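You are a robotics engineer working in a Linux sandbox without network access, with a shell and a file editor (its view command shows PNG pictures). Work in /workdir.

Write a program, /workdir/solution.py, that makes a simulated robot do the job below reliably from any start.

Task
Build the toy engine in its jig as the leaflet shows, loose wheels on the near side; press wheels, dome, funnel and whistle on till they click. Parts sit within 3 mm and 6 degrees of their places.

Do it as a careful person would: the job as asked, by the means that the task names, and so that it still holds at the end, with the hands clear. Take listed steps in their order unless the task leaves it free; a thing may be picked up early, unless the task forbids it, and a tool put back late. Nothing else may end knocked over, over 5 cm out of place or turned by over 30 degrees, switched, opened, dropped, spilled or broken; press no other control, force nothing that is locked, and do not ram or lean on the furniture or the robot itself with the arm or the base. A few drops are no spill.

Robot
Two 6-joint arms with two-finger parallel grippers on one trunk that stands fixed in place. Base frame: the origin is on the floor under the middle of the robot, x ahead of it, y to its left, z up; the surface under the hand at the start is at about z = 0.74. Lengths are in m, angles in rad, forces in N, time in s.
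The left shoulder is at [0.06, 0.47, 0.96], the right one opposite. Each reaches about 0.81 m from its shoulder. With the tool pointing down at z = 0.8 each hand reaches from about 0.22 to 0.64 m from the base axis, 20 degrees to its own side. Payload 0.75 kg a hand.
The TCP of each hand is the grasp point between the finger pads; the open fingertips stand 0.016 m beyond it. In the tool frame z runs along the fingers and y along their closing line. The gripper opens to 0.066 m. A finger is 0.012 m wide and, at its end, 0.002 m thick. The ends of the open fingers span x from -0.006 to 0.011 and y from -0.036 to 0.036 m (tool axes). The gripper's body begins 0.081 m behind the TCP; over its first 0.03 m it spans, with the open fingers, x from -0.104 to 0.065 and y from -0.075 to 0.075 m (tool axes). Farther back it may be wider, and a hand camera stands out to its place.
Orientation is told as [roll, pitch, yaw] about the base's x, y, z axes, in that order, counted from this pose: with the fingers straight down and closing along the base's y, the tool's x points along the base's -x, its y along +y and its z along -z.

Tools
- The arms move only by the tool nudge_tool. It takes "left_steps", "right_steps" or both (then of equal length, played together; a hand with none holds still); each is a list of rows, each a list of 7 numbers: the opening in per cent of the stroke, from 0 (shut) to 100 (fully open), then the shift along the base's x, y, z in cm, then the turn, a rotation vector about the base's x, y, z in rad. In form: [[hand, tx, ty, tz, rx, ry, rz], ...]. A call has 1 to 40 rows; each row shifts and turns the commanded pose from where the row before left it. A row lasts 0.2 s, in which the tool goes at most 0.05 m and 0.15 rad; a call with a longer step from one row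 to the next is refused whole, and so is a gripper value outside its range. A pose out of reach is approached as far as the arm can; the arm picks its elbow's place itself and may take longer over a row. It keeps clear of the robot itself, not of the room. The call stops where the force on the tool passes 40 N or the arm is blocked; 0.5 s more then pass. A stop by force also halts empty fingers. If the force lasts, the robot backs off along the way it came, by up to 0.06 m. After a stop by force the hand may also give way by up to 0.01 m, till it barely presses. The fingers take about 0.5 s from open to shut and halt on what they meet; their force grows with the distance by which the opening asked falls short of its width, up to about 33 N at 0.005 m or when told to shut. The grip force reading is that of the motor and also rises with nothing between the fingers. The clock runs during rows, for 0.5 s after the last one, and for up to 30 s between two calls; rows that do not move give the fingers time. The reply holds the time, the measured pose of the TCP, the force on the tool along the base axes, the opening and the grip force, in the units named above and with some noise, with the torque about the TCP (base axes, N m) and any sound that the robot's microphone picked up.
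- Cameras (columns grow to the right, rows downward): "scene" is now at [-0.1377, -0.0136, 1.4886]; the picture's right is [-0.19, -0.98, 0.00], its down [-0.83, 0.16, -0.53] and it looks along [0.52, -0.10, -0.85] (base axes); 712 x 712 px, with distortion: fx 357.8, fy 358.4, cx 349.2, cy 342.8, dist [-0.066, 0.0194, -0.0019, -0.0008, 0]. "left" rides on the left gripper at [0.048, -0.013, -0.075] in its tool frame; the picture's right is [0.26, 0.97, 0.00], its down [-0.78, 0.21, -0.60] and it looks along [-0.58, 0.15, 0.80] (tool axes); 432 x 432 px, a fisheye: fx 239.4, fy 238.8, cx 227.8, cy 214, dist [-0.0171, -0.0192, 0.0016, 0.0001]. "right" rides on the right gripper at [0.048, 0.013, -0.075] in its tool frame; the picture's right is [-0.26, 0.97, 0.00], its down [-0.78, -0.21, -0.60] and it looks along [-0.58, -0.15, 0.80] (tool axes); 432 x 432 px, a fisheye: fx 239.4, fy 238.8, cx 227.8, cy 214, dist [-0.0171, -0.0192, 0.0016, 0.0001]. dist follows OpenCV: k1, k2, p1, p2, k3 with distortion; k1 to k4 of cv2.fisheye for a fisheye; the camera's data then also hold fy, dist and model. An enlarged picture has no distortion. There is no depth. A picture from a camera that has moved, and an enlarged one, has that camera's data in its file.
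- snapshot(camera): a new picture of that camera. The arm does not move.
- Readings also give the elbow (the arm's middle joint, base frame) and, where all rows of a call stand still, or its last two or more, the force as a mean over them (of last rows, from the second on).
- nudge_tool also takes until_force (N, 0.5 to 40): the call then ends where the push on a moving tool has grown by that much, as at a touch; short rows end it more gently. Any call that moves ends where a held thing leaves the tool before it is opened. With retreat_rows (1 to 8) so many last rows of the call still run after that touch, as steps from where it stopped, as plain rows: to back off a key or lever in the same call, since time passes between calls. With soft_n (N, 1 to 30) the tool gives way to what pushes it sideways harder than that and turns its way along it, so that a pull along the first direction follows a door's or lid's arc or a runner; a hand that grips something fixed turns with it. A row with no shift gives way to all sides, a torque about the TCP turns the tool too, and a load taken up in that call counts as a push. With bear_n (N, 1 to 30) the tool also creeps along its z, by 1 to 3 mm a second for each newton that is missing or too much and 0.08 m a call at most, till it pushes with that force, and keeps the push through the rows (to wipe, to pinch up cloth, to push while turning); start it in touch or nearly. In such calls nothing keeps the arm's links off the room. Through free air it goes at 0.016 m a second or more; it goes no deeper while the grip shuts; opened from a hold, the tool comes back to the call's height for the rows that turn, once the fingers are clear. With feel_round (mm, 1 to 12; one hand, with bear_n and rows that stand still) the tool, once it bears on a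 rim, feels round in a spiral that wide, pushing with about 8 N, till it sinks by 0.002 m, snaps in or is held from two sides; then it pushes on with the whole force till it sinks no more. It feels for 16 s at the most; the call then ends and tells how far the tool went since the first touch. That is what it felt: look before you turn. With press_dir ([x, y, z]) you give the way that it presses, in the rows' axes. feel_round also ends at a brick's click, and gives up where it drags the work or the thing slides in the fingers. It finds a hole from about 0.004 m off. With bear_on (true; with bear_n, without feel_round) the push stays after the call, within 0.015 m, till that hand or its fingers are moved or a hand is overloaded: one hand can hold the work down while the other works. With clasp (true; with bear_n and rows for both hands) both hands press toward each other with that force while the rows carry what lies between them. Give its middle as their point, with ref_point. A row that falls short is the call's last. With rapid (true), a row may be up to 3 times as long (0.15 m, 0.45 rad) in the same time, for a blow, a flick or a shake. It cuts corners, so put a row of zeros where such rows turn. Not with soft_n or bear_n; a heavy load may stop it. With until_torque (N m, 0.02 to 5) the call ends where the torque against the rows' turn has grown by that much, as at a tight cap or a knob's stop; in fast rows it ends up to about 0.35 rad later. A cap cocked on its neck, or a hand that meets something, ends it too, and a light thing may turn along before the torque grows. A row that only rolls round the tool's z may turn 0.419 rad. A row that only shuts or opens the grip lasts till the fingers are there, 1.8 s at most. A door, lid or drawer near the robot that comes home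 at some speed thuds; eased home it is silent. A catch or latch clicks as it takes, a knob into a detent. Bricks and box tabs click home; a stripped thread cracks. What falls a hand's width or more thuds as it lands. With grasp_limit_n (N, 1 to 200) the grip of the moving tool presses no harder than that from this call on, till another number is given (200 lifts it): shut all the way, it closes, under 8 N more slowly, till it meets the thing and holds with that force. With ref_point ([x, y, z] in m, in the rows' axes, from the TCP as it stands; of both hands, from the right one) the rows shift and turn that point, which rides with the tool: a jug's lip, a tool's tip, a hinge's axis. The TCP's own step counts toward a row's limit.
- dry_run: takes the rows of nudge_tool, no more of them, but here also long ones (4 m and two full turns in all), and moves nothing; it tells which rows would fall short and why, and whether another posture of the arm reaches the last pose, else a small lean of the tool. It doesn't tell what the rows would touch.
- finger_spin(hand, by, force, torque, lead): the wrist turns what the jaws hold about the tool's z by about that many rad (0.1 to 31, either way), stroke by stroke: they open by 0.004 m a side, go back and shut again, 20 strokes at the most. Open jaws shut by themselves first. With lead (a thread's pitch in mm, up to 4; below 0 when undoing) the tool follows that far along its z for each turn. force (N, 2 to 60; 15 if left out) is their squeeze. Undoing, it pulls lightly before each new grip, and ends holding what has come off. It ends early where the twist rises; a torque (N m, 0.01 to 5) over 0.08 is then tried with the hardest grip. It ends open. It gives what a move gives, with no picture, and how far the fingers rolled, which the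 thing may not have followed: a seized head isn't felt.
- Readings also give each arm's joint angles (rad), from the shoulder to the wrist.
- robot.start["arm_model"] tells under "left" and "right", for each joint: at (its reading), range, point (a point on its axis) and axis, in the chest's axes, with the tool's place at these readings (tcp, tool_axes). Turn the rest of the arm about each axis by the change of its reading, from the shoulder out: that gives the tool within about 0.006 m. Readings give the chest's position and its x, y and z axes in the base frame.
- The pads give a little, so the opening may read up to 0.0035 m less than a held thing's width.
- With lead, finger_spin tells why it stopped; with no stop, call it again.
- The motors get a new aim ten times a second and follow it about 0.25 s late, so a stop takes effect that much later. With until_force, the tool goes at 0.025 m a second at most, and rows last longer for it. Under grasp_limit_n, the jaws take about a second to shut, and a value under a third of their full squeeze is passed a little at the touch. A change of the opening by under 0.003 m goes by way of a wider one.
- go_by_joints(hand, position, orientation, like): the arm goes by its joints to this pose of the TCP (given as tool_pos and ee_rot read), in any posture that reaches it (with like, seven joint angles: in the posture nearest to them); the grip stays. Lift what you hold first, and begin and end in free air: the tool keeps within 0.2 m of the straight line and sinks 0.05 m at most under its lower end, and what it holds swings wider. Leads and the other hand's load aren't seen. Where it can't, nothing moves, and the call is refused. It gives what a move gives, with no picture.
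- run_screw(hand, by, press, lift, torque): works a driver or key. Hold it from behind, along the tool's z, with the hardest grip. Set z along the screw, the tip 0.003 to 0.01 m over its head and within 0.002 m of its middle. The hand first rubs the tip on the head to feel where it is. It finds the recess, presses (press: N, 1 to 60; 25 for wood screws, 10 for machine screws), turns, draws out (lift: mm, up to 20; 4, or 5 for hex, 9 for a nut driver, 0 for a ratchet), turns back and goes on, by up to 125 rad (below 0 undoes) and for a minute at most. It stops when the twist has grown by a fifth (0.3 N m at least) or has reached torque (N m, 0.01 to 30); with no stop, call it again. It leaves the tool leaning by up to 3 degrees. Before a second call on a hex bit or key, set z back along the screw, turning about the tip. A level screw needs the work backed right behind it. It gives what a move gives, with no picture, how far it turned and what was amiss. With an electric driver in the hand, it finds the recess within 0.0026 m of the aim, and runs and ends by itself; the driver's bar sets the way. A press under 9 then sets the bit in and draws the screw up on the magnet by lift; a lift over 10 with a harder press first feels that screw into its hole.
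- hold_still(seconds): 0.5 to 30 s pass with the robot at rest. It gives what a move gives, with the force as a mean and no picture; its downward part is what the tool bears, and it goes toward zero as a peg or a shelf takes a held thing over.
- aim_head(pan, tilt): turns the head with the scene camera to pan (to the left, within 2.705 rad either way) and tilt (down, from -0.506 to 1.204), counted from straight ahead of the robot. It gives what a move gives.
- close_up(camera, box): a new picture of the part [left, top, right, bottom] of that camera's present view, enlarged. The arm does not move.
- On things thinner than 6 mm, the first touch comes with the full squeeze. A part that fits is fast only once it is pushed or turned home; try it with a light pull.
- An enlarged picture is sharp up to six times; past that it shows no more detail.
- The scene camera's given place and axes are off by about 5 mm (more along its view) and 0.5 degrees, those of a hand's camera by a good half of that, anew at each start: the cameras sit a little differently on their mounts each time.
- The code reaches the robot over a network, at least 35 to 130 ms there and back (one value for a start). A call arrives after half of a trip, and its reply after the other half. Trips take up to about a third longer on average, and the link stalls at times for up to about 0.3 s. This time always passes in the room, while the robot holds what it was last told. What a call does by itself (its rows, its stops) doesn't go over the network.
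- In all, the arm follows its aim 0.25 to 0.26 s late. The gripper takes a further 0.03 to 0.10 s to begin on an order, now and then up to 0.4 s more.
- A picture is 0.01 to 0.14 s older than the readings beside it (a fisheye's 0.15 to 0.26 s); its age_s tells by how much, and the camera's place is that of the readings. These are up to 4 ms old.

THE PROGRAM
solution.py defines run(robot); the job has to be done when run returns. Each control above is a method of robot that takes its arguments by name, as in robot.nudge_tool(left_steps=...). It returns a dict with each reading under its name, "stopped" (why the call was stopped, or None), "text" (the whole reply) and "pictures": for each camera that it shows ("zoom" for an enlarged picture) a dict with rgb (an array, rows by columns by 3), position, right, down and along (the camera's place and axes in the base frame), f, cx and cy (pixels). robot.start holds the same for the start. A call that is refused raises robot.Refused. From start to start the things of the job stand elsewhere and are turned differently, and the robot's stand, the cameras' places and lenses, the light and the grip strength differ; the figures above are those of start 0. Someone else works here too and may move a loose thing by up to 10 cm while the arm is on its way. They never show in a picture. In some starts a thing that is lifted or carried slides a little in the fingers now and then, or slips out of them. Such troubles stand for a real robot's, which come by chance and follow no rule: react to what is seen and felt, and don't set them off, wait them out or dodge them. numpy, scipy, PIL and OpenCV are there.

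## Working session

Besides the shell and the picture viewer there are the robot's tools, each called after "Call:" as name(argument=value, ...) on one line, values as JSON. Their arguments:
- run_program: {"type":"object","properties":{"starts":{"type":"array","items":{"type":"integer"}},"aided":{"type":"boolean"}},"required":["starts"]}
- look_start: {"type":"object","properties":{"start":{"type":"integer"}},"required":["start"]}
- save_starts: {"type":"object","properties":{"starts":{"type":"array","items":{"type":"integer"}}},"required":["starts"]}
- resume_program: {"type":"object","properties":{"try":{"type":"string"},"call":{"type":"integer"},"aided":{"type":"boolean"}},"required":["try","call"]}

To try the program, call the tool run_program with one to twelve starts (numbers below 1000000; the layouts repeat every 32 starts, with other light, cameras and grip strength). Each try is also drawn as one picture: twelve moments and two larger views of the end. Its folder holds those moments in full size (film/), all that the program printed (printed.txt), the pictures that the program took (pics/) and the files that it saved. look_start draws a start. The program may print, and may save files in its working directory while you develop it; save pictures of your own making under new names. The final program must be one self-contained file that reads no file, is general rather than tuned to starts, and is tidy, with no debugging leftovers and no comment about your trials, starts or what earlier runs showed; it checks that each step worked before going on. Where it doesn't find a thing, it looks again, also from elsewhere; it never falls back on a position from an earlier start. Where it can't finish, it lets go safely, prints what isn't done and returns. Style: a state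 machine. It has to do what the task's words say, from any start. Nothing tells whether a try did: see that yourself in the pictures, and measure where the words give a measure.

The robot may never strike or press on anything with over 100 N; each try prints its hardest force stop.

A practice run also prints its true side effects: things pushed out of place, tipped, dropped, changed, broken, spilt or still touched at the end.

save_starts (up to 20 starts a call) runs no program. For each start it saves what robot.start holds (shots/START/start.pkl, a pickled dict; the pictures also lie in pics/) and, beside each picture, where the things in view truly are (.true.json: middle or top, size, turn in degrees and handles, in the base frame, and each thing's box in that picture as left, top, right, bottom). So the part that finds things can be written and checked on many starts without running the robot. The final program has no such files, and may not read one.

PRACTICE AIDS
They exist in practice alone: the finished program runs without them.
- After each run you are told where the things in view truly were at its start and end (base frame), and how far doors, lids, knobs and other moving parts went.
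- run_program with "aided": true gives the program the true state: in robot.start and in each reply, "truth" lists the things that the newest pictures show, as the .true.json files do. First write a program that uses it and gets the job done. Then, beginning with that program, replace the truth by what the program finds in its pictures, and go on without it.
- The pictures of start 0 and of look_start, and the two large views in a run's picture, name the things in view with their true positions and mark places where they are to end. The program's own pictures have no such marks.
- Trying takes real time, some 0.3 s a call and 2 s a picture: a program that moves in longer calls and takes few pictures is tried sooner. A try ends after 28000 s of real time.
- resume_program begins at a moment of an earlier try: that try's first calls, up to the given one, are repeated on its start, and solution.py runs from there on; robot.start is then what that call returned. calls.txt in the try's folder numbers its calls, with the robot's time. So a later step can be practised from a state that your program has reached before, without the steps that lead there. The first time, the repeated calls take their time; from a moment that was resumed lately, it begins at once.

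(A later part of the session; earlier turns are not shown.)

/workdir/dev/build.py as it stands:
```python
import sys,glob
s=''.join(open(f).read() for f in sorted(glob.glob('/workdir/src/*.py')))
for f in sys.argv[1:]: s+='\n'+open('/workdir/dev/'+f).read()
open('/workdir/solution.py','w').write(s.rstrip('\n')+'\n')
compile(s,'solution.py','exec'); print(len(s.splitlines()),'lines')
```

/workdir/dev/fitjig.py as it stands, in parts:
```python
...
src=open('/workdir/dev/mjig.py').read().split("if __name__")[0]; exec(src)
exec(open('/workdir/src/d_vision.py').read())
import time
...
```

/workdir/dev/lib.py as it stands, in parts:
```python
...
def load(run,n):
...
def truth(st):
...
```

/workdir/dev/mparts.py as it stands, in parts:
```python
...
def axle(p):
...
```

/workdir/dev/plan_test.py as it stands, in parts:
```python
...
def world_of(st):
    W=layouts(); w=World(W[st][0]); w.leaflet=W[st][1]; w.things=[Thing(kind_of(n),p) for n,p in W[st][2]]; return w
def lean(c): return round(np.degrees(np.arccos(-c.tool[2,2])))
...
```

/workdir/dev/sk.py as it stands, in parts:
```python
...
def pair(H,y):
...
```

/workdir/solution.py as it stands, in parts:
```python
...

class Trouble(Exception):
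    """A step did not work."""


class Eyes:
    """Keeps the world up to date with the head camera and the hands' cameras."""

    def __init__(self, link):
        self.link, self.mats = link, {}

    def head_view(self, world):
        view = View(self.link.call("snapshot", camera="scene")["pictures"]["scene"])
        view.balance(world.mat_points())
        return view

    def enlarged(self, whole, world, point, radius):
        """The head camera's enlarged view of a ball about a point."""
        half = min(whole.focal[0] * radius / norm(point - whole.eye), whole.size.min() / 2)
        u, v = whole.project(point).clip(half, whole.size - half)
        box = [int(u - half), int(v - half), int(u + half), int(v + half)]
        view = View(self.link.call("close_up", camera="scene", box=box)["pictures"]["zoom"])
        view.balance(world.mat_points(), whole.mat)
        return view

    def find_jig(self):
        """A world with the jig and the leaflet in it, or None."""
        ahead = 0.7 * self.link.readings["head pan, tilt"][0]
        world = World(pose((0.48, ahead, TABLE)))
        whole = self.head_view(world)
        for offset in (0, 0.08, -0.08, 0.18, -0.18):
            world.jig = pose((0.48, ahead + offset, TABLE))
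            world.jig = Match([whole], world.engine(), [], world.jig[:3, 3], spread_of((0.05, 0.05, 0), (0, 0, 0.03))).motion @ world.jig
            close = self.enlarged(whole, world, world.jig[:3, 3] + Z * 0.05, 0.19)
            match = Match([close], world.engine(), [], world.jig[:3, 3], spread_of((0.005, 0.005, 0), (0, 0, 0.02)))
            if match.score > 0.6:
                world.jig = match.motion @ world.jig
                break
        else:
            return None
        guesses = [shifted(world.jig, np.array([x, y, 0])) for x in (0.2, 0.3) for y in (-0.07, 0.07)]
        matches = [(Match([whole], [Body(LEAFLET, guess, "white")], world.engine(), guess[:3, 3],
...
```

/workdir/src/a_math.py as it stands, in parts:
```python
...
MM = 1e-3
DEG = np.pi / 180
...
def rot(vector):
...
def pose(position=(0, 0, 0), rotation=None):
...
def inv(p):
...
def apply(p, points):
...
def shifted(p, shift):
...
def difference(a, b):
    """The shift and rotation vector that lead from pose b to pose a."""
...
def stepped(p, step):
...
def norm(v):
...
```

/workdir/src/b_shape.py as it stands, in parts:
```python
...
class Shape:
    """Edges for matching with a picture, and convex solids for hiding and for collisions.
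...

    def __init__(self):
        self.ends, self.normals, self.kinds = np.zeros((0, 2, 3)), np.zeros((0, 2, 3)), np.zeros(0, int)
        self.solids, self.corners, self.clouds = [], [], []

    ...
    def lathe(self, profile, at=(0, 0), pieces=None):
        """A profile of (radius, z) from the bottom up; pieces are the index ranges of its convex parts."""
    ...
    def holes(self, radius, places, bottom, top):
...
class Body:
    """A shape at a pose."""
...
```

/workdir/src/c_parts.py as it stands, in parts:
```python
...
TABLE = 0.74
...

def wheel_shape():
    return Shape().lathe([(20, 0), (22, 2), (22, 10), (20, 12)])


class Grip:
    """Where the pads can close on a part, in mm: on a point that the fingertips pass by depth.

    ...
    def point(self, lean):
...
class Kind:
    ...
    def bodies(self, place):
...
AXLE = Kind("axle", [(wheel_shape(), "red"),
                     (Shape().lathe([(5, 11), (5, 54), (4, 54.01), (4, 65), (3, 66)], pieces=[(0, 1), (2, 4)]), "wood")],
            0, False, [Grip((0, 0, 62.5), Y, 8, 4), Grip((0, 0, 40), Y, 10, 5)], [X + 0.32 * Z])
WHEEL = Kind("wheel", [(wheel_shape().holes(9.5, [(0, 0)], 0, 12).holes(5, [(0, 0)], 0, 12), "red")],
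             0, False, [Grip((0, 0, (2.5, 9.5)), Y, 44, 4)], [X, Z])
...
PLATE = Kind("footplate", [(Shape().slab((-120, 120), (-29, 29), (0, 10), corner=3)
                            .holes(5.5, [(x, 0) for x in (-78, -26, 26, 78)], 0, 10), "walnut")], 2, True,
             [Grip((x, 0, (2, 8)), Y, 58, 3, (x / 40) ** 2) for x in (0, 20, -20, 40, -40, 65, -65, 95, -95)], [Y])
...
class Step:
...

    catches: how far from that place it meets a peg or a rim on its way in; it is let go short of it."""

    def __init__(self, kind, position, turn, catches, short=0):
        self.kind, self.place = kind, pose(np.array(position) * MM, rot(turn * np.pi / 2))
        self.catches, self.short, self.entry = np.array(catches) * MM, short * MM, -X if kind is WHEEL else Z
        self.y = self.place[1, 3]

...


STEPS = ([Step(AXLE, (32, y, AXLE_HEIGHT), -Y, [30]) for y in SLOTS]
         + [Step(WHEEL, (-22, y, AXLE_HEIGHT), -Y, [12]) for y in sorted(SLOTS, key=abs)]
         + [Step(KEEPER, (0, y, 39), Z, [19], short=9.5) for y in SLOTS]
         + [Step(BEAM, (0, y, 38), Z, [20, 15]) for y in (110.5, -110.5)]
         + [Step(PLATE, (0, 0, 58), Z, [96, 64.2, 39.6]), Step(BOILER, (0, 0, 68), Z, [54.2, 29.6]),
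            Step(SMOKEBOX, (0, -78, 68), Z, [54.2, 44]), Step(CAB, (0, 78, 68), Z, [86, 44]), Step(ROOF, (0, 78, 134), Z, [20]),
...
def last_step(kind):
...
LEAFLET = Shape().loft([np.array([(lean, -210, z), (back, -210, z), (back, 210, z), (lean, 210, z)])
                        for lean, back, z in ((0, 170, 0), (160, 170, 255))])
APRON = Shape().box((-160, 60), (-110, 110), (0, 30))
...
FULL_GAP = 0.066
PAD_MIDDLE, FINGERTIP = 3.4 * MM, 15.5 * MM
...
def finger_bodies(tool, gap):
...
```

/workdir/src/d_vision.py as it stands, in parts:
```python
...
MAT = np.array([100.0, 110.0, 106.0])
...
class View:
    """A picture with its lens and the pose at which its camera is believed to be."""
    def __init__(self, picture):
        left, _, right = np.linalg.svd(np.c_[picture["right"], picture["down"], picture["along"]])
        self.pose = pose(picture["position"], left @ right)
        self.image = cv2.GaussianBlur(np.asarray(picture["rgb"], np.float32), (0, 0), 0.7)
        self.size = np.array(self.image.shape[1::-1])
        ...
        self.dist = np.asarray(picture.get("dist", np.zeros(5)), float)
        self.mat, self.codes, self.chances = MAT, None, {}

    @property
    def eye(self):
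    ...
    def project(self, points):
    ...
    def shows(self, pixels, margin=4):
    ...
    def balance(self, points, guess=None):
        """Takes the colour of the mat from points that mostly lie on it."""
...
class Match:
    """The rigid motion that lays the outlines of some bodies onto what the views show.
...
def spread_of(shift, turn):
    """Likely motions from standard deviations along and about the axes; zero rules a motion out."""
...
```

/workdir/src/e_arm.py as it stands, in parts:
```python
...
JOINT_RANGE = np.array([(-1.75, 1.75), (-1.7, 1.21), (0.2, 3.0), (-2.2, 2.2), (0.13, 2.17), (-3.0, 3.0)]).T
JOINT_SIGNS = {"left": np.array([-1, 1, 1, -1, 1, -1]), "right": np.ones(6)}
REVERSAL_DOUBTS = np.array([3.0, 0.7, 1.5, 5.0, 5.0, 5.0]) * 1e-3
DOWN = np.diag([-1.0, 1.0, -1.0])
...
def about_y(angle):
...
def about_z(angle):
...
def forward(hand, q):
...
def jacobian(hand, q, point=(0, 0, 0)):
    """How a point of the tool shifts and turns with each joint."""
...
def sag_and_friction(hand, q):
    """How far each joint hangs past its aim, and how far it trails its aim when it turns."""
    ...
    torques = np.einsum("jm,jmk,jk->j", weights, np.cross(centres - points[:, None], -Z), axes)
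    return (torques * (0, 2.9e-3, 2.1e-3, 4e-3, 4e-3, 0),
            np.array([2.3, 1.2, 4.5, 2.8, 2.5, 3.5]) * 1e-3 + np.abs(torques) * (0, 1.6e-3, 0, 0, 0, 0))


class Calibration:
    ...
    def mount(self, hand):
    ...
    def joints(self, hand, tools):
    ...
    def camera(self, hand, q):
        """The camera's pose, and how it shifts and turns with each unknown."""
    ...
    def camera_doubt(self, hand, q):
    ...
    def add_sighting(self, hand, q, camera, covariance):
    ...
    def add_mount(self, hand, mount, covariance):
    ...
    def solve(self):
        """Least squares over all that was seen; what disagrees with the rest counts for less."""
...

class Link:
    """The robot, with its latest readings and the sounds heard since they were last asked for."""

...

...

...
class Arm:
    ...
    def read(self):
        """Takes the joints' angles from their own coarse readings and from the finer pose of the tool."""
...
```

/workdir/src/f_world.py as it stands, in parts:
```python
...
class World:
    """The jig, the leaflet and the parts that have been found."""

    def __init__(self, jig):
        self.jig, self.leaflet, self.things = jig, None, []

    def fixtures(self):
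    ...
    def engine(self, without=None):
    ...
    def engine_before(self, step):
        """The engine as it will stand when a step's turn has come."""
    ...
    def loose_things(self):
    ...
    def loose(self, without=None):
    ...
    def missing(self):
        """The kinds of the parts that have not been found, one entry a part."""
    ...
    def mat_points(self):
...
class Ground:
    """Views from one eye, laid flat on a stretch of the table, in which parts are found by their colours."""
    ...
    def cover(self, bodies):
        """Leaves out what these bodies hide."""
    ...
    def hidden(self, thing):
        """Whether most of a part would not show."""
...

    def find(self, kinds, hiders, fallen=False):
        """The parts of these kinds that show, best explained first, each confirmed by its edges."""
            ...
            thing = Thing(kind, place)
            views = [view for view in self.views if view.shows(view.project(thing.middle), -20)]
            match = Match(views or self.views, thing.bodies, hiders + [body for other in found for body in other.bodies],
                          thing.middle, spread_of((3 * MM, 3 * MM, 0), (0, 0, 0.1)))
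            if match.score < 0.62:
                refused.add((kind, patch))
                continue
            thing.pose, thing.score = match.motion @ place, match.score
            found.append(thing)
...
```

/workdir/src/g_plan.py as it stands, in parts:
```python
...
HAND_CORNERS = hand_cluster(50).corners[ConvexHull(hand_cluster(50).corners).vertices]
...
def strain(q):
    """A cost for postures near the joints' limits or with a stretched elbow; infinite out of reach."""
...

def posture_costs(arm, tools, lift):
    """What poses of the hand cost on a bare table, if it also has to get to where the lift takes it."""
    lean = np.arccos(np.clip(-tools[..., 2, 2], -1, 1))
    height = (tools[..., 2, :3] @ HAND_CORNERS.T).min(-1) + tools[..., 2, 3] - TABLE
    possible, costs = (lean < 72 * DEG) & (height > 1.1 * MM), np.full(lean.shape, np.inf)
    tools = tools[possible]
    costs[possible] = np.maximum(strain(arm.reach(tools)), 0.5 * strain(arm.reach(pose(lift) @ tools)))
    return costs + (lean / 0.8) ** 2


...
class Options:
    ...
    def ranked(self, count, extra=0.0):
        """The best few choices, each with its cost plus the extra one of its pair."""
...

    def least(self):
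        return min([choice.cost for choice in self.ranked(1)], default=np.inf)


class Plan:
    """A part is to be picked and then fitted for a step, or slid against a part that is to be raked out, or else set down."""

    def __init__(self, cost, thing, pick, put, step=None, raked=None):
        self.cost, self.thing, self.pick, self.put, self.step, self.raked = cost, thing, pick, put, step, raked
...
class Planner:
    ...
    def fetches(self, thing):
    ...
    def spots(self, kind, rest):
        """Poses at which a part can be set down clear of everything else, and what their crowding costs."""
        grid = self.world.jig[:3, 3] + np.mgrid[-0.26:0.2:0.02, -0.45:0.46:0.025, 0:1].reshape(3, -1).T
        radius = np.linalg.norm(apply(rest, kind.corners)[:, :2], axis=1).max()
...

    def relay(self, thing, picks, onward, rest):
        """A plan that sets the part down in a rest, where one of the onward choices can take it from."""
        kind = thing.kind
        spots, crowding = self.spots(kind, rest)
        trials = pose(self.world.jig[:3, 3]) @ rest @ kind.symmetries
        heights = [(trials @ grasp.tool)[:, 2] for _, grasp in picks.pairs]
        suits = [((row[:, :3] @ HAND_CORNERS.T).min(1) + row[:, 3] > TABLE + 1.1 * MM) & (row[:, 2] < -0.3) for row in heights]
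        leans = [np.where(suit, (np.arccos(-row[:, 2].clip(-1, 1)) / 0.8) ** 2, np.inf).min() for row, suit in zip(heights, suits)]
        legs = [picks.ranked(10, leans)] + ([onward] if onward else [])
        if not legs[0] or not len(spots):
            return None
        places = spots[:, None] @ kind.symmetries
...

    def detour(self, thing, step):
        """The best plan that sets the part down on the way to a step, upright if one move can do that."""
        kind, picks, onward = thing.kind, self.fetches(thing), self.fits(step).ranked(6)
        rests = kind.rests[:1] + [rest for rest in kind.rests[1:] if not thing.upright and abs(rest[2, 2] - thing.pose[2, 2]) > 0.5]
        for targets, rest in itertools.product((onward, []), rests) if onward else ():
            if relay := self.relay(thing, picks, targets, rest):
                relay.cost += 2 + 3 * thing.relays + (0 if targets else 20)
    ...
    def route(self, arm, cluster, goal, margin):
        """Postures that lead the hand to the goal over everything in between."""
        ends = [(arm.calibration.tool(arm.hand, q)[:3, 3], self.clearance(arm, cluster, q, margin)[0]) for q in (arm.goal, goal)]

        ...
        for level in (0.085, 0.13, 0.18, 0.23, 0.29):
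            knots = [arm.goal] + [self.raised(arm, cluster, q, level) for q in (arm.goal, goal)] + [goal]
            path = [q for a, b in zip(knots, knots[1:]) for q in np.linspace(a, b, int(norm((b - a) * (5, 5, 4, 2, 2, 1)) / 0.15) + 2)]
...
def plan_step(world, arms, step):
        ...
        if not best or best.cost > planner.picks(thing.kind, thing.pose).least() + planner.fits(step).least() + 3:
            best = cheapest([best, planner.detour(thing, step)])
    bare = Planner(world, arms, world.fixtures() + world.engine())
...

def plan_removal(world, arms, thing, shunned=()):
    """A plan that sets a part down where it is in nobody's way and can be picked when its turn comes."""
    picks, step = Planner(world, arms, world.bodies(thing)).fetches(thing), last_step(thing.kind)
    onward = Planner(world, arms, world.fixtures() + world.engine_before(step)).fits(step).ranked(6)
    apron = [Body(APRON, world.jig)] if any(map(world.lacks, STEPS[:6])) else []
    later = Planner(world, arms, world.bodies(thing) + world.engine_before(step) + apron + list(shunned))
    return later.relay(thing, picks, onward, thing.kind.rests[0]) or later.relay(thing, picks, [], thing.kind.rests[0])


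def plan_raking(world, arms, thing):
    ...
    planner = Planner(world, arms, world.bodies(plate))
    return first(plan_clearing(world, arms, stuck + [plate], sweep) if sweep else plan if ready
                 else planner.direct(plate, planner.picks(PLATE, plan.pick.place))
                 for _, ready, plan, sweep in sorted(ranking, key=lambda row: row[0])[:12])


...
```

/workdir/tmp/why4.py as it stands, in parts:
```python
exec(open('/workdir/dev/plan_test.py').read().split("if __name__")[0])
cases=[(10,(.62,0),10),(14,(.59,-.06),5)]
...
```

```bash
cd /workdir && python3 - <<'EOF'
p='src/g_plan.py'; s=open(p).read()
s=s.replace('''    def detour(self, thing, step):
        """The best plan that sets the part down on the way to a step, upright if one move can do that."""
        kind, picks, onward = thing.kind, self.fetches(thing), self.fits(step).ranked(6)
''','''    def detour(self, thing, puts):
        """The best plan that sets the part down on the way to its place, upright if one move can do that."""
        kind, picks, onward = thing.kind, self.fetches(thing), puts.ranked(6)
''')
s=s.replace("planner.detour(thing, step)","planner.detour(thing, planner.fits(step))")
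s=s.replace('''    return first(plan_clearing(world, arms, stuck + [plate], sweep) if sweep else plan if ready
                 else planner.direct(plate, planner.picks(PLATE, plan.pick.place))
                 for _, ready, plan, sweep in sorted(ranking, key=lambda row: row[0])[:12])
''','''    return first(plan_clearing(world, arms, stuck + [plate], sweep) if sweep else plan if ready
                 else first(way(plate, planner.picks(PLATE, plan.pick.place)) for way in (planner.direct, planner.detour))
                 for _, ready, plan, sweep in sorted(ranking, key=lambda row: row[0])[:12])
''')
open(p,'w').write(s)
EOF
(Q=1 python3 dev/plan_test.py 0 2 4 5 10 7 > tmp/a.txt 2>&1 & Q=1 python3 dev/plan_test.py 14 8 9 11 13 15 > tmp/b.txt 2>&1; wait); cat tmp/a.txt tmp/b.txt | grep -v axle.:
```

```text
0 [ 0.48 -0.2 ] 23s rel 4 ahead 1 clear 0 foo r25>25 1.3+0.7 AHEAD; whe r36>65 0.7+4.2
2 [0.43 0.05] 18s rel 2 ahead 0 clear 0 
4 [ 0.44 -0.15] 16s rel 3 ahead 0 clear 0 whe r36>54 0.8+4.3
5 [0.42 0.06] 14s rel 1 ahead 0 clear 0 
10 [ 0.48 -0.09] 23s rel 3 ahead 0 clear 3 axl l45>60 1.0+3.8; whe r36>54 0.7+3.6; foo r0>0 0.0+0.0 CLEAR; foo l12>12 0.2+0.4 CLEAR; foo l24>24 0.3+0.3 RAKE buffer beam [  22. -102.]; boi r33>33 2.4+1.3 CLEAR; buf r45>45 1.7+3.9
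7 [0.48 0.1 ] 16s rel 2 ahead 0 clear 0 whe l36>54 0.6+3.7
14 [ 0.49 -0.11] 61s rel 2 ahead 0 clear 11 whe l24>67 0.3+4.4; foo r0>0 0.1+0.0 CLEAR 6s; foo r0>0 0.0+0.0 CLEAR 5s; foo r0>0 0.0+0.0 CLEAR 5s; foo r0>0 0.0+0.0 CLEAR 4s; foo r0>0 0.0+0.0 CLEAR; foo r0>0 0.0+0.0 CLEAR; foo r0>0 0.0+0.0 CLEAR; foo r0>0 0.0+0.0 CLEAR; foo r0>0 0.0+0.0 CLEAR; foo r0>0 0.0+0.0 CLEAR; foo r0>0 0.0+0.0 CLEAR; the wheel at -52 mm NOPLAN [at [ 0.59 -0.06] picks 7/0 fits 3/2]
8 [ 0.44 -0.05] 15s rel 1 ahead 0 clear 0 buffer beam none; funnel none
9 [ 0.43 -0.11] 18s rel 5 ahead 0 clear 1 fun r0>0 0.0+0.0 CLEAR; whe r36>54 0.7+3.8
11 [0.44 0.05] 15s rel 1 ahead 0 clear 0 
13 [ 0.43 -0.05] 15s rel 3 ahead 0 clear 0 
15 [ 0.48 -0.  ] 14s rel 2 ahead 1 clear 0 cab r24>24 2.1+0.7 AHEAD; whe l36>54 0.6+3.9
```

```bash
cd /workdir && ls runs | tail -20 | tr '\n' ' '; ls runs/030_start8 runs/030_start8/pics | tr '\n' ' '; cat runs/030_start8/printed.txt | head; python3 - <<'EOF'
exec(open('/workdir/dev/lib.py').read())
for t in truth(8): print(t['name'],t['centre'])
EOF
```

```text
015_start5 016_start5 017_start5 018_start5 019_start5 020_start5 021_start5 022_start5 023_start5 024_start5 025_start5 026_start5 027_start5 028_start5 029_start5 030_start11 030_start12 030_start13 030_start14 030_start15 wheeled axle [0.541, 0.361, 0.773]
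walnut keeper [0.523, 0.16, 0.749]
wheeled axle [0.402, 0.193, 0.773]
walnut keeper [0.232, 0.18, 0.749]
wheeled axle [0.249, 0.266, 0.773]
walnut keeper [0.347, 0.094, 0.749]
yellow buffer beam [0.578, 0.09, 0.75]
walnut footplate [0.311, -0.09, 0.745]
green boiler [0.554, -0.256, 0.762]
black smokebox [0.492, -0.514, 0.762]
blue cab [0.316, -0.393, 0.773]
white cab roof [0.361, -0.278, 0.745]
loose red wheel [0.567, 0.005, 0.746]
loose red wheel [0.581, 0.269, 0.746]
loose red wheel [0.361, 0.287, 0.746]
yellow dome [0.439, -0.254, 0.752]ls: cannot access 'runs/030_start8': No such file or directory
ls: cannot access 'runs/030_start8/pics': No such file or directory
cat: runs/030_start8/printed.txt: No such file or directory
```

```bash
cd /workdir && ls -d runs/*start8; ls shots/8/pics; cp shots/8/pics/*scene.png tmp/m.png
```

```text
runs/006_start8
000_left.json
000_left.png
000_left.true.json
000_right.json
000_right.png
000_right.true.json
000_scene.json
000_scene.png
000_scene.true.json
```

View /workdir/tmp/m.png

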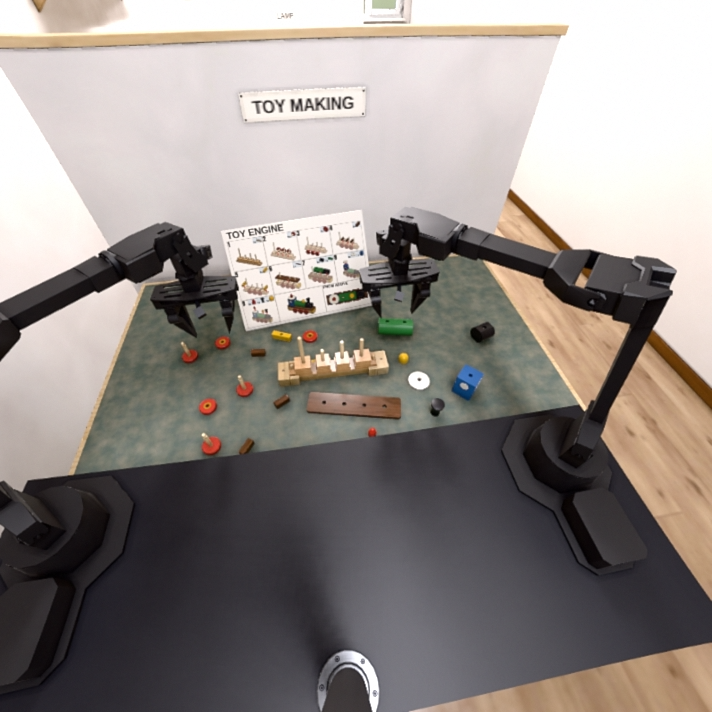

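```bash
cd /workdir && python3 - <<'EOF'
p='src/e_arm.py'; s=open(p).read()
s=s.replace('''REVERSAL_DOUBTS =''','''COMPLIANCE = np.array([2.9, 2.9, 2.1, 4.0, 4.0, 4.0]) * 1e-3
REVERSAL_DOUBTS =''')
s=s.replace("torques * (0, 2.9e-3, 2.1e-3, 4e-3, 4e-3, 0),","torques * COMPLIANCE,")
i=s.index('class Link')
s=s[:i]+'''class Trouble(Exception):
    """A step did not work."""


class Link:
    """The robot, with its latest readings and the sounds heard since they were last asked for."""

    def __init__(self, robot):
        self.robot, self.readings, self.sounds = robot, dict(robot.start), []

    def call(self, control, **arguments):
        try:
            reply = getattr(self.robot, control)(**arguments)
        except self.robot.Refused as refusal:
            raise Trouble(f"{control} was refused: {refusal}") from refusal
        self.readings.update(reply)
        self.sounds += [line for line in reply["text"].splitlines() if line.startswith("heard")]
        return reply

    def clicked(self):
        sounds, self.sounds = self.sounds, []
        return any(word in sound for sound in sounds for word in ("snap", "click"))


def tolerance(x, y, z, turn):
    """Tolerances from millimetres along the axes and an angle about each."""
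    return np.array([x * MM, y * MM, z * MM, turn, turn, turn])


class Arm:
    """Moves one hand along true poses in the world, making up for its joints' sag and friction.

    goal is where the joints are being steered to, and aim is what the motors are told for that."""

    def __init__(self, link, hand, calibration):
        self.link, self.hand, self.calibration = link, hand, calibration
        self.opening, self.sides = FULL_GAP, np.zeros(6)
        self.read()
        self.anchor()

    def read(self):
        """Takes the joints' angles from their own coarse readings and from the finer pose of the tool."""
        readings = self.link.readings
        angles = np.array(readings[self.hand + "_joint angles"])[[0, 1, 3, 4, 5, 6]] * JOINT_SIGNS[self.hand]
        roll, pitch, yaw = readings[self.hand + "_ee_rot"]
        tool = pose(readings[self.hand + "_tool_pos"], about_z(yaw) @ about_y(pitch) @ rot(X * roll) @ DOWN)
        weights = np.repeat([6.0, 0.5], 3)
        rows = np.r_[jacobian(self.hand, angles) * weights[:, None], np.eye(6)]
        miss = np.r_[difference(tool, forward(self.hand, angles)) * weights, np.zeros(6)]
        self.q = angles + np.linalg.lstsq(rows, miss, rcond=None)[0]
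        self.gap = readings[self.hand + "_finger_gap"]

    def anchor(self):
        """Infers the motors' aim from where the joints have come to rest in free air."""
        sag, friction = sag_and_friction(self.hand, self.q)
        self.goal, self.aim = self.q, self.q - sag + self.sides * friction

    @property
    def tool(self):
        return self.calibration.tool(self.hand, self.q)

    def reach(self, tools):
        """The joint angles for tool poses; NaN where they are out of range."""
        q = self.calibration.joints(self.hand, tools)
        return np.where(((q > JOINT_RANGE[0]) & (q < JOINT_RANGE[1])).all(-1, keepdims=True), q, np.nan)

    def follow(self, path, **options):
        """Goes through the joint angles of a path, a row each."""
        if not np.isfinite(path).all():
            raise Trouble(f"a pose is out of the {self.hand} arm's reach")
        rows = []
        for q in path:
            turning = ((q - self.goal) * self.sides > 0) | (np.abs(q - self.goal) > 0.001)
            self.sides, self.goal = np.where(turning, np.sign(q - self.goal), self.sides), np.where(turning, q, self.goal)
            sag, friction = sag_and_friction(self.hand, self.goal)
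            before, self.aim = self.aim, self.goal - sag + self.sides * friction
            step = difference(forward(self.hand, self.aim), forward(self.hand, before))
            rows.append([100 * float(np.clip(self.opening / FULL_GAP, 0, 1))] + (step * (100, 100, 100, 1, 1, 1)).tolist())
        for first_row in range(0, len(rows), 40):
            reply = self.link.call("nudge_tool", **{self.hand + "_steps": rows[first_row:first_row + 40]}, **options)
            self.read()
            if reply["stopped"]:
                self.sides = np.zeros(6)
                self.anchor()
                raise Trouble(f"the {self.hand} arm was stopped: {reply['stopped']}")

    def swing(self, *goals):
        """Moves through free air, straight through the joints' angles from goal to goal."""
        self.anchor()
        knots = np.array([self.q, *goals])
        path = np.concatenate([np.linspace(a, b, 16, endpoint=False) for a, b in zip(knots, knots[1:])] + [knots[-1:]])
        poses = [forward(self.hand, q) for q in path]
        steps = np.array([difference(b, a) for a, b in zip(poses, poses[1:])])
        rows = np.r_[0, np.cumsum(np.linalg.norm(steps / np.repeat([0.032, 0.11], 3), axis=1))]
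        marks = np.r_[0.4, np.arange(1.2, rows[-1] - 1.0, 1.0), rows[-1] - np.array([1.0, 0.4, 0.1, 0])]
        marks = np.unique(marks.clip(min(0.1, rows[-1]), rows[-1]))
        self.follow(np.stack([np.interp(marks, rows, column) for column in path.T], 1))

    def glide(self, target, stride=0.015):
        """Takes the tool straight to a pose through free air, easing in at the end."""
        self.anchor()
        step = difference(target, self.tool)
        count = int(np.ceil(max(norm(step[:3]) / stride, norm(step[3:]) / 0.08, 1e-6)))
        shares = np.arange(1, count + 1) / count if count < 3 else np.r_[np.arange(1, count), count - 0.3, count] / count
        self.follow(self.calibration.joints(self.hand, np.array([stepped(self.tool, step * share) for share in shares])), soft_n=30)

    def shift(self, vector, stride=0.015):
        self.glide(shifted(self.tool, vector), stride)

    def miss(self, target, point):
        """How far a point of the tool has to shift, and the tool to turn, to get to the target."""
        return difference(target @ pose(point), self.tool @ pose(point))

    def steer(self, miss, point, tolerances, onward=np.zeros(3)):
        """Takes away a miss while going onward. A joint that has to turn back for the miss is used the least."""
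        slopes = jacobian(self.hand, self.q, point)
        stride, scaled, doubts = np.linalg.solve(slopes, np.r_[onward, 0, 0, 0]), slopes / tolerances[:, None], np.full(6, 0.008)
        for _ in range(2):
            step = stride + np.linalg.solve(scaled.T @ scaled + np.diag(doubts ** -2.0), scaled.T @ (miss / tolerances))
            doubts = np.where((step * self.sides < 0) & (np.abs(stride) < 0.002), REVERSAL_DOUBTS, 0.008)
        self.follow(np.linspace(self.goal, self.goal + step, 2 + int(norm(onward) / 0.005))[1:], soft_n=30)

    def settle(self, target, tolerances, point=np.zeros(3), tries=6):
        """Corrects the tool's pose till each part of its miss is within the tolerances."""
        for _ in range(tries):
            miss = self.miss(target, point)
            excess = np.abs(miss / tolerances).max()
            if excess < 1:
                return
            self.steer(miss, point, tolerances * 0.5 / max(1, excess / 2))

    def advance(self, target, point, way, end, stride, patience):
        """Goes along a way till the target is no farther than end. Tells whether nothing held the tool up.

        It gives up once the tool has fallen behind by patience, which presses with about a newton a millimetre."""
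        behind, miss = 0.0, self.miss(target, point)
        while (left := miss[:3] @ way) > end + 0.4 * MM:
            onward = min(stride, max(left - end, 1 * MM))
            self.steer(0.7 * (miss - np.r_[way * left, 0, 0, 0]), point, tolerance(0.3, 0.3, 0.3, 0.004), way * onward)
            miss = self.miss(target, point)
            lost = onward - (left - miss[:3] @ way)
            behind = behind + lost if lost > 0.3 * onward else 0.0
            if behind > patience:
                return False
        return True

    def bear(self, force, point):
        """Loads the joints so that a point of the tool presses with a force on what it rests against."""
        goal = self.q + COMPLIANCE * (jacobian(self.hand, self.q, point)[:3].T @ force)
        self.follow(np.linspace(self.goal, goal, 4)[1:], soft_n=30)

    def relax(self):
        self.bear(np.zeros(3), np.zeros(3))

    def set_gap(self, opening, grip=200):
        self.opening = opening
        self.follow([self.goal] * 4, grasp_limit_n=grip)


'''
open(p,'w').write(s)

p='src/g_plan.py'; s=open(p).read()
s=s.replace("np.mgrid[-0.26:0.2:0.02","np.mgrid[-0.2:0.2:0.02")
s=s.replace('''    def relay(self, thing, picks, onward, rest):
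        """A plan that sets the part down in a rest, where one of the onward choices can take it from."""
        kind = thing.kind
        spots, crowding = self.spots(kind, rest)
        trials = pose(self.world.jig[:3, 3]) @ rest @ kind.symmetries
        heights = [(trials @ grasp.tool)[:, 2] for _, grasp in picks.pairs]
        suits = [((row[:, :3] @ HAND_CORNERS.T).min(1) + row[:, 3] > TABLE + 1.1 * MM) & (row[:, 2] < -0.3) for row in heights]
        leans = [np.where(suit, (np.arccos(-row[:, 2].clip(-1, 1)) / 0.8) ** 2, np.inf).min() for row, suit in zip(heights, suits)]
        legs = [picks.ranked(10, leans)] + ([onward] if onward else [])
        if not legs[0] or not len(spots):
''','''    def relay(self, thing, takes, onward, rest):
        """A plan that sets the part down in a rest with one of the takes, where one of the onward choices gets at it."""
        kind, legs = thing.kind, [takes] + ([onward] if onward else [])
        spots, crowding = self.spots(kind, rest)
        if not takes or not len(spots):
''')
s=s.replace('''    def least(self):
        return min([choice.cost for choice in self.ranked(1)], default=np.inf)
''','''    def least(self):
        return min([choice.cost for choice in self.ranked(1)], default=np.inf)

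    def takes(self, kind, rest):
        """The best few choices with which the part could be set down in a rest."""
        tools = pose(Z * TABLE) @ rest @ kind.symmetries @ np.array([[grasp.tool] for _, grasp in self.pairs])
        return self.ranked(10, lean_costs(tools).min(1))
''')
s=s.replace('''def posture_costs(arm, tools, lift):
    """What poses of the hand cost on a bare table, if it also has to get to where the lift takes it."""
    lean = np.arccos(np.clip(-tools[..., 2, 2], -1, 1))
    height = (tools[..., 2, :3] @ HAND_CORNERS.T).min(-1) + tools[..., 2, 3] - TABLE
    possible, costs = (lean < 72 * DEG) & (height > 1.1 * MM), np.full(lean.shape, np.inf)
    tools = tools[possible]
    costs[possible] = np.maximum(strain(arm.reach(tools)), 0.5 * strain(arm.reach(pose(lift) @ tools)))
    return costs + (lean / 0.8) ** 2
''','''def lean_costs(tools):
    """A cost for a leaning hand; infinite where it lies nearly flat or touches the table."""
    lean = np.arccos(np.clip(-tools[..., 2, 2], -1, 1))
    height = (tools[..., 2, :3] @ HAND_CORNERS.T).min(-1) + tools[..., 2, 3] - TABLE
    return np.where((lean < 72 * DEG) & (height > 1.1 * MM), (lean / 0.8) ** 2, np.inf)


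def posture_costs(arm, tools, lift):
    """What poses of the hand cost on a bare table, if it also has to get to where the lift takes it."""
    costs = lean_costs(tools)
    possible = np.isfinite(costs)
    costs[possible] += np.maximum(strain(arm.reach(tools[possible])), 0.5 * strain(arm.reach(pose(lift) @ tools[possible])))
    return costs
''')
s=s.replace("self.relay(thing, picks, targets, rest)","self.relay(thing, picks.takes(kind, rest), targets, rest)")
s=s.replace('''    picks, step = Planner(world, arms, world.bodies(thing)).fetches(thing), last_step(thing.kind)
    onward = Planner(world, arms, world.fixtures() + world.engine_before(step)).fits(step).ranked(6)
    apron = [Body(APRON, world.jig)] if any(map(world.lacks, STEPS[:6])) else []
    later = Planner(world, arms, world.bodies(thing) + world.engine_before(step) + apron + list(shunned))
    return later.relay(thing, picks, onward, thing.kind.rests[0]) or later.relay(thing, picks, [], thing.kind.rests[0])
''','''    picks, step = picks or Planner(world, arms, world.bodies(thing)).fetches(thing), last_step(thing.kind)
    onward = Planner(world, arms, world.fixtures() + world.engine_before(step)).fits(step).ranked(6)
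    apron = [Body(APRON, world.jig)] if any(map(world.lacks, STEPS[:6])) else []
    later = Planner(world, arms, world.bodies(thing) + world.engine_before(step) + apron + list(shunned))
    return first(later.relay(thing, takes or picks.takes(thing.kind, rest), targets, rest) for rest in thing.kind.rests for targets in (onward, []))
''').replace("picks, step = picks or Planner","picks, step = Planner").replace("def plan_removal(world, arms, thing, shunned=()):","def plan_removal(world, arms, thing, shunned=(), takes=None):")
s=s.replace("for q in (arm.goal, goal)]","for q in (arm.q, goal)]").replace("knots = [arm.goal] +","knots = [arm.q] +")
open(p,'w').write(s)
p='src/c_parts.py'; s=open(p).read()
s=s.replace('''    catches: how far from that place it meets a peg or a rim on its way in; it is let go short of it."""

    def __init__(self, kind, position, turn, catches, short=0):
        self.kind, self.place = kind, pose(np.array(position) * MM, rot(turn * np.pi / 2))
''','''    catches: how far from that place it meets a peg or a rim on its way in. It passes the first one
    by the shift aside, and it is let go short of its place."""

    def __init__(self, kind, position, turn, catches, aside=0 * X, short=0):
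        self.kind, self.place, self.aside = kind, pose(np.array(position) * MM, rot(turn * np.pi / 2)), aside * MM
''')
s=s.replace("-Y, [30]) for","-Y, [30], aside=3 * X) for").replace("Z, [20, 15]) for","Z, [20, 15], aside=np.sign(y) * Y) for")
s=s.replace('''def wheel_shape():
    return Shape().lathe([(20, 0), (22, 2), (22, 10), (20, 12)])
''','''def wheel_shape():
    return Shape().lathe([(20, 0), (22, 2), (22, 10), (20, 12)])


WHEEL_FACE = Shape().holes(9.5, [(0, 0)], 0, 12).holes(5.2, [(0, 0)], 0, 12)
''')
open(p,'w').write(s)
EOF
cat > src/h_eyes.py <<'EOF'
# ----------------------------------------------------------------------------- seeing

class Bore:
    """A wheel seen so closely that it hides everything but what shows through its hole."""

    colour = "red"

    def __init__(self, place):
        self.pose = place

    def hides(self, eye, points, skin=0):
        eye, points = apply(inv(self.pose), eye), apply(inv(self.pose), points)
        crossings = [eye + (points - eye) * ((depth - eye[2]) / (points - eye)[:, 2:]).clip(0, 1) for depth in (0.7 * MM, 11.3 * MM)]
        return np.linalg.norm(np.array(crossings)[..., :2], axis=-1).max(0) > 4.15 * MM


class Eyes:
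    """Keeps the world up to date with the head camera and the hands' cameras."""

    def __init__(self, link, world):
        self.link, self.world, self.mats = link, world, {}

    def head_view(self):
        view = View(self.link.call("snapshot", camera="scene")["pictures"]["scene"])
        view.balance(self.world.mat_points())
        return view

    def enlarged(self, camera, whole, point, radius):
        """A camera's enlarged view of a ball about a point."""
        half = np.clip(whole.focal[0] * radius / norm(point - whole.eye), 36, whole.size.min() / 2)
        u, v = whole.project(point).clip(half, whole.size - half)
        box = [int(u - half), int(v - half), int(u + half), int(v + half)]
        view = View(self.link.call("close_up", camera=camera, box=box)["pictures"]["zoom"])
        view.pose, view.mat, view.fingers = whole.pose @ inv(whole.given) @ view.pose, whole.mat, whole.fingers
        if camera == "scene":
            view.balance(self.world.mat_points(), whole.mat)
        return view

    def find_jig(self):
        """Finds the jig and the leaflet behind it. Tells whether the jig was there."""
        world, ahead = self.world, 0.7 * self.link.readings["head pan, tilt"][0]
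        world.jig = pose((0.48, ahead, TABLE))
        whole = self.head_view()
        for offset in (0, 0.08, -0.08, 0.18, -0.18):
            world.jig = pose((0.48, ahead + offset, TABLE))
            world.jig = Match([whole], world.engine(), [], world.jig[:3, 3], spread_of((0.05, 0.05, 0), (0, 0, 0.03))).motion @ world.jig
            close = self.enlarged("scene", whole, world.jig[:3, 3] + Z * 0.05, 0.19)
            match = Match([close], world.engine(), [], world.jig[:3, 3], spread_of((0.005, 0.005, 0), (0, 0, 0.02)))
            if match.score > 0.6:
                world.jig = match.motion @ world.jig
                break
        else:
            return False
        guesses = [shifted(world.jig, np.array([x, y, 0])) for x in (0.2, 0.3) for y in (-0.07, 0.07)]
        matches = [(Match([whole], [Body(LEAFLET, guess, "white")], world.engine(), guess[:3, 3],
                          spread_of((0.04, 0.04, 0), (0, 0, 0.15))), guess) for guess in guesses]
        match, guess = max(matches, key=lambda pair: pair[0].score)
        world.leaflet = match.motion @ guess
        return True

    def survey(self, fallen):
        """Checks each loose part with the head camera, and looks for those that are not where they were."""
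        world, whole, jig = self.world, self.head_view(), self.world.jig[:3, 3]
        views = [self.enlarged("scene", whole, np.array([x, jig[1] + y, TABLE]), radius)
                 for x, radius in ((0.63, 0.25), (0.36, 0.26)) for y in (0, 0.38, -0.38)]
        ground = Ground(views, jig[:2] - (0.245, 0.62), jig[:2] + (0.37, 0.62), world.fixtures() + world.engine())
        unseen = [thing for thing in world.loose_things() if ground.hidden(thing)]
        gone = [thing for thing in world.loose_things() if thing not in unseen and not ground.confirms(thing, world.bodies(thing))]
        world.things = [thing for thing in world.things if thing not in gone + unseen]
        ground.cover(world.loose())
        for thing in ground.find(world.missing(), world.bodies(), fallen):
            thing.relays = max([other.relays for other in gone if other.kind is thing.kind], default=0)
            world.things.append(thing)
        for thing in unseen:
            if thing.kind in world.missing() and all(norm(thing.middle - other.middle) > 0.02 for other in world.things):
                world.things.append(thing)

    def hand_view(self, arm):
        self.link.call("hold_still", seconds=0.5)
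        arm.read()
        view = View(self.link.call("snapshot", camera=arm.hand)["pictures"][arm.hand])
        view.ride(arm)
        view.balance(self.world.mat_points(), self.mats.get(arm.hand))
        self.mats[arm.hand] = view.mat
        return view

    def sight_engine(self, arm, view, without=None):
        """Matches the engine and learns from it. Gives the motion from where it is believed to be to where it is seen."""
        doubt = 2 * arm.calibration.camera_doubt(arm.hand, arm.q) + np.diag(np.repeat([0.8 * MM, 0.003], 3) ** 2)
        match = Match([view], self.world.engine(without), view.fingers + self.world.loose() + (without.bodies if without else []),
                      view.eye, np.linalg.cholesky(doubt))
        if match.score < 0.55 or match.count < 40:
            return None
        seen = inv(match.motion) @ view.pose
        arm.calibration.add_sighting(arm.hand, arm.q, seen, match.covariance)
        view.ride(arm)
        return view.pose @ inv(seen)

    @staticmethod
    def sight_fingers(arm, view):
        """Learns the camera's mount from how it sees the fingers."""
        view.pose = arm.calibration.mount(arm.hand)
        match = Match([view], finger_bodies(np.eye(4), arm.gap), [], view.eye, spread_of(3 * MM, 0.005))
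        if match.score > 0.6:
            arm.calibration.add_mount(arm.hand, inv(match.motion) @ view.pose, match.covariance)

    def locate(self, view, thing, spread, least=0.62):
        """Matches a part where it is believed to be. Tells whether it was there."""
        match = Match([view], thing.bodies, view.fingers + self.world.bodies(thing), thing.middle, spread)
        if match.score < least or match.count < 15:
            return False
        thing.pose = match.motion @ thing.pose
        return True

    def locate_loose(self, arm, view, thing, shift, turn):
        height = np.sqrt(arm.calibration.camera_doubt(arm.hand, arm.q)[2, 2] + (0.5 * MM) ** 2)
        return self.locate(view, thing, spread_of((shift, shift, height), (0, 0, 0 if thing.kind.round and thing.upright else turn)))

    def search(self, view, point, radius, kinds, fallen, without=None):
        """The parts of some kinds that a hand's view shows about a point, beside those that are known."""
        known = view.fingers + self.world.bodies(without)
        return Ground([view], point[:2] - radius, point[:2] + radius, known).find(kinds, known, fallen)

    def sight_held(self, view, load):
        """Matches the part in the fingers and learns how it is held. Tells whether it was there."""
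        tool, place = load.arm.tool, load.place
        for slide, swing in ((1.5 * MM, 0.03), (5 * MM, 0.2)):
            spread = np.kron(np.eye(2), tool[:3, :3]) @ spread_of((slide, 0.7 * MM, slide), (0.02, swing, 0.02))
            match = Match([view], load.thing.kind.bodies(place), view.fingers + self.world.bodies(load.thing),
                          apply(tool, (PAD_MIDDLE, 0, FINGERTIP - 3 * MM)), spread)
            if match.score > 0.65:
                load.hold = inv(match.motion @ place) @ tool
                return True
        return False

    def sight_axle(self, view, axle, pieces, tilt):
        """Matches an axle in its slot, where it tips over the chassis' far edge. Tells whether it was there."""
        motions = np.array([[0.6 * MM, 0, 0, 0, 0, 0], [tilt * 0.015, 0, 0, 0, tilt, 0], [0, 0.4 * MM, 0, 0, 0, 0],
                            [0, 0, 0, 0, 0, 0.01], [0, 0, 0.2 * MM, 0, 0, 0]]).T
        match = Match([view], axle.bodies[pieces], view.fingers + self.world.bodies(axle),
                      apply(self.world.jig, (0.02, axle.step.y, 0.028)), np.kron(np.eye(2), self.world.jig[:3, :3]) @ motions, plain=True)
        if match.score > 0.45:
            axle.pose = match.motion @ axle.pose
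        return match.score > 0.45

    def sight_through_wheel(self, load, axle):
        """Matches the held wheel's hole and the axle's end that shows in it. Tells whether that end was there."""
        view = self.enlarged(load.arm.hand, self.hand_view(load.arm), apply(load.place, WHEEL.middle), 0.013)
        hole = Match([view], [Body(WHEEL_FACE, load.place, "red")], [], load.place[:3, 3], spread_of(0.6 * MM, 0), plain=True)
        if hole.score > 0.5:
            load.hold = inv(hole.motion @ load.place) @ load.arm.tool
        end = Match([view], axle.bodies[1:], [Bore(load.place)], apply(axle.pose, Z * AXLE.height),
                    spread_of((0.2 * MM, 0.8 * MM, 1.2 * MM), 0), plain=True)
        if end.score > 0.45:
            axle.pose = end.motion @ axle.pose
        return end.score > 0.45


EOF
python3 - <<'EOF'
p='/workdir/src/d_vision.py'; s=open(p).read()
s=s.replace('''        self.pose = pose(picture["position"], left @ right)
''','''        self.pose = self.given = pose(picture["position"], left @ right)
''')
s=s.replace('''        self.mat, self.codes, self.chances = MAT, None, {}

''','''        self.mat, self.codes, self.chances, self.fingers = MAT, None, {}, []

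    def ride(self, arm):
        """Takes the camera's pose, and the fingers in front of it, from an arm."""
        self.pose, self.fingers = arm.calibration.camera(arm.hand, arm.q)[0], finger_bodies(arm.tool, arm.gap)

''')
open(p,'w').write(s)
p='/workdir/src/f_world.py'; s=open(p).read()
s=s.replace('''    def __init__(self, jig):
        self.jig, self.leaflet, self.things = jig, None, []
''','''    def __init__(self):
        self.jig, self.leaflet, self.things = None, None, []
''')
s=s.replace('''    def find(self, kinds, hiders, fallen=False):''','''    def match(self, thing, hiders):
        views = [view for view in self.views if view.shows(view.project(thing.middle), -20)]
        return Match(views or self.views, thing.bodies, hiders, thing.middle, spread_of((3 * MM, 3 * MM, 0), (0, 0, 0.1)))

    def confirms(self, thing, hiders):
        """Whether a part still lies where it was."""
        match = self.match(thing, hiders)
        return match.score > 0.62 and np.abs(match.amounts).max() < 2.5

    def find(self, kinds, hiders, fallen=False):''')
s=s.replace('''            views = [view for view in self.views if view.shows(view.project(thing.middle), -20)]
            match = Match(views or self.views, thing.bodies, hiders + [body for other in found for body in other.bodies],
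                          thing.middle, spread_of((3 * MM, 3 * MM, 0), (0, 0, 0.1)))
''','''            match = self.match(thing, hiders + [body for other in found for body in other.bodies])
''')
s=s.replace("thing.pose, thing.score = match.motion @ place, match.score","thing.pose = match.motion @ place")
open(p,'w').write(s)
p='/workdir/dev/plan_test.py'; s=open(p).read()
s=s.replace("w=World(W[st][0]); w.leaflet","w=World(); w.jig=W[st][0]; w.leaflet"); open(p,'w').write(s)
EOF
```

```text
(no output)
```

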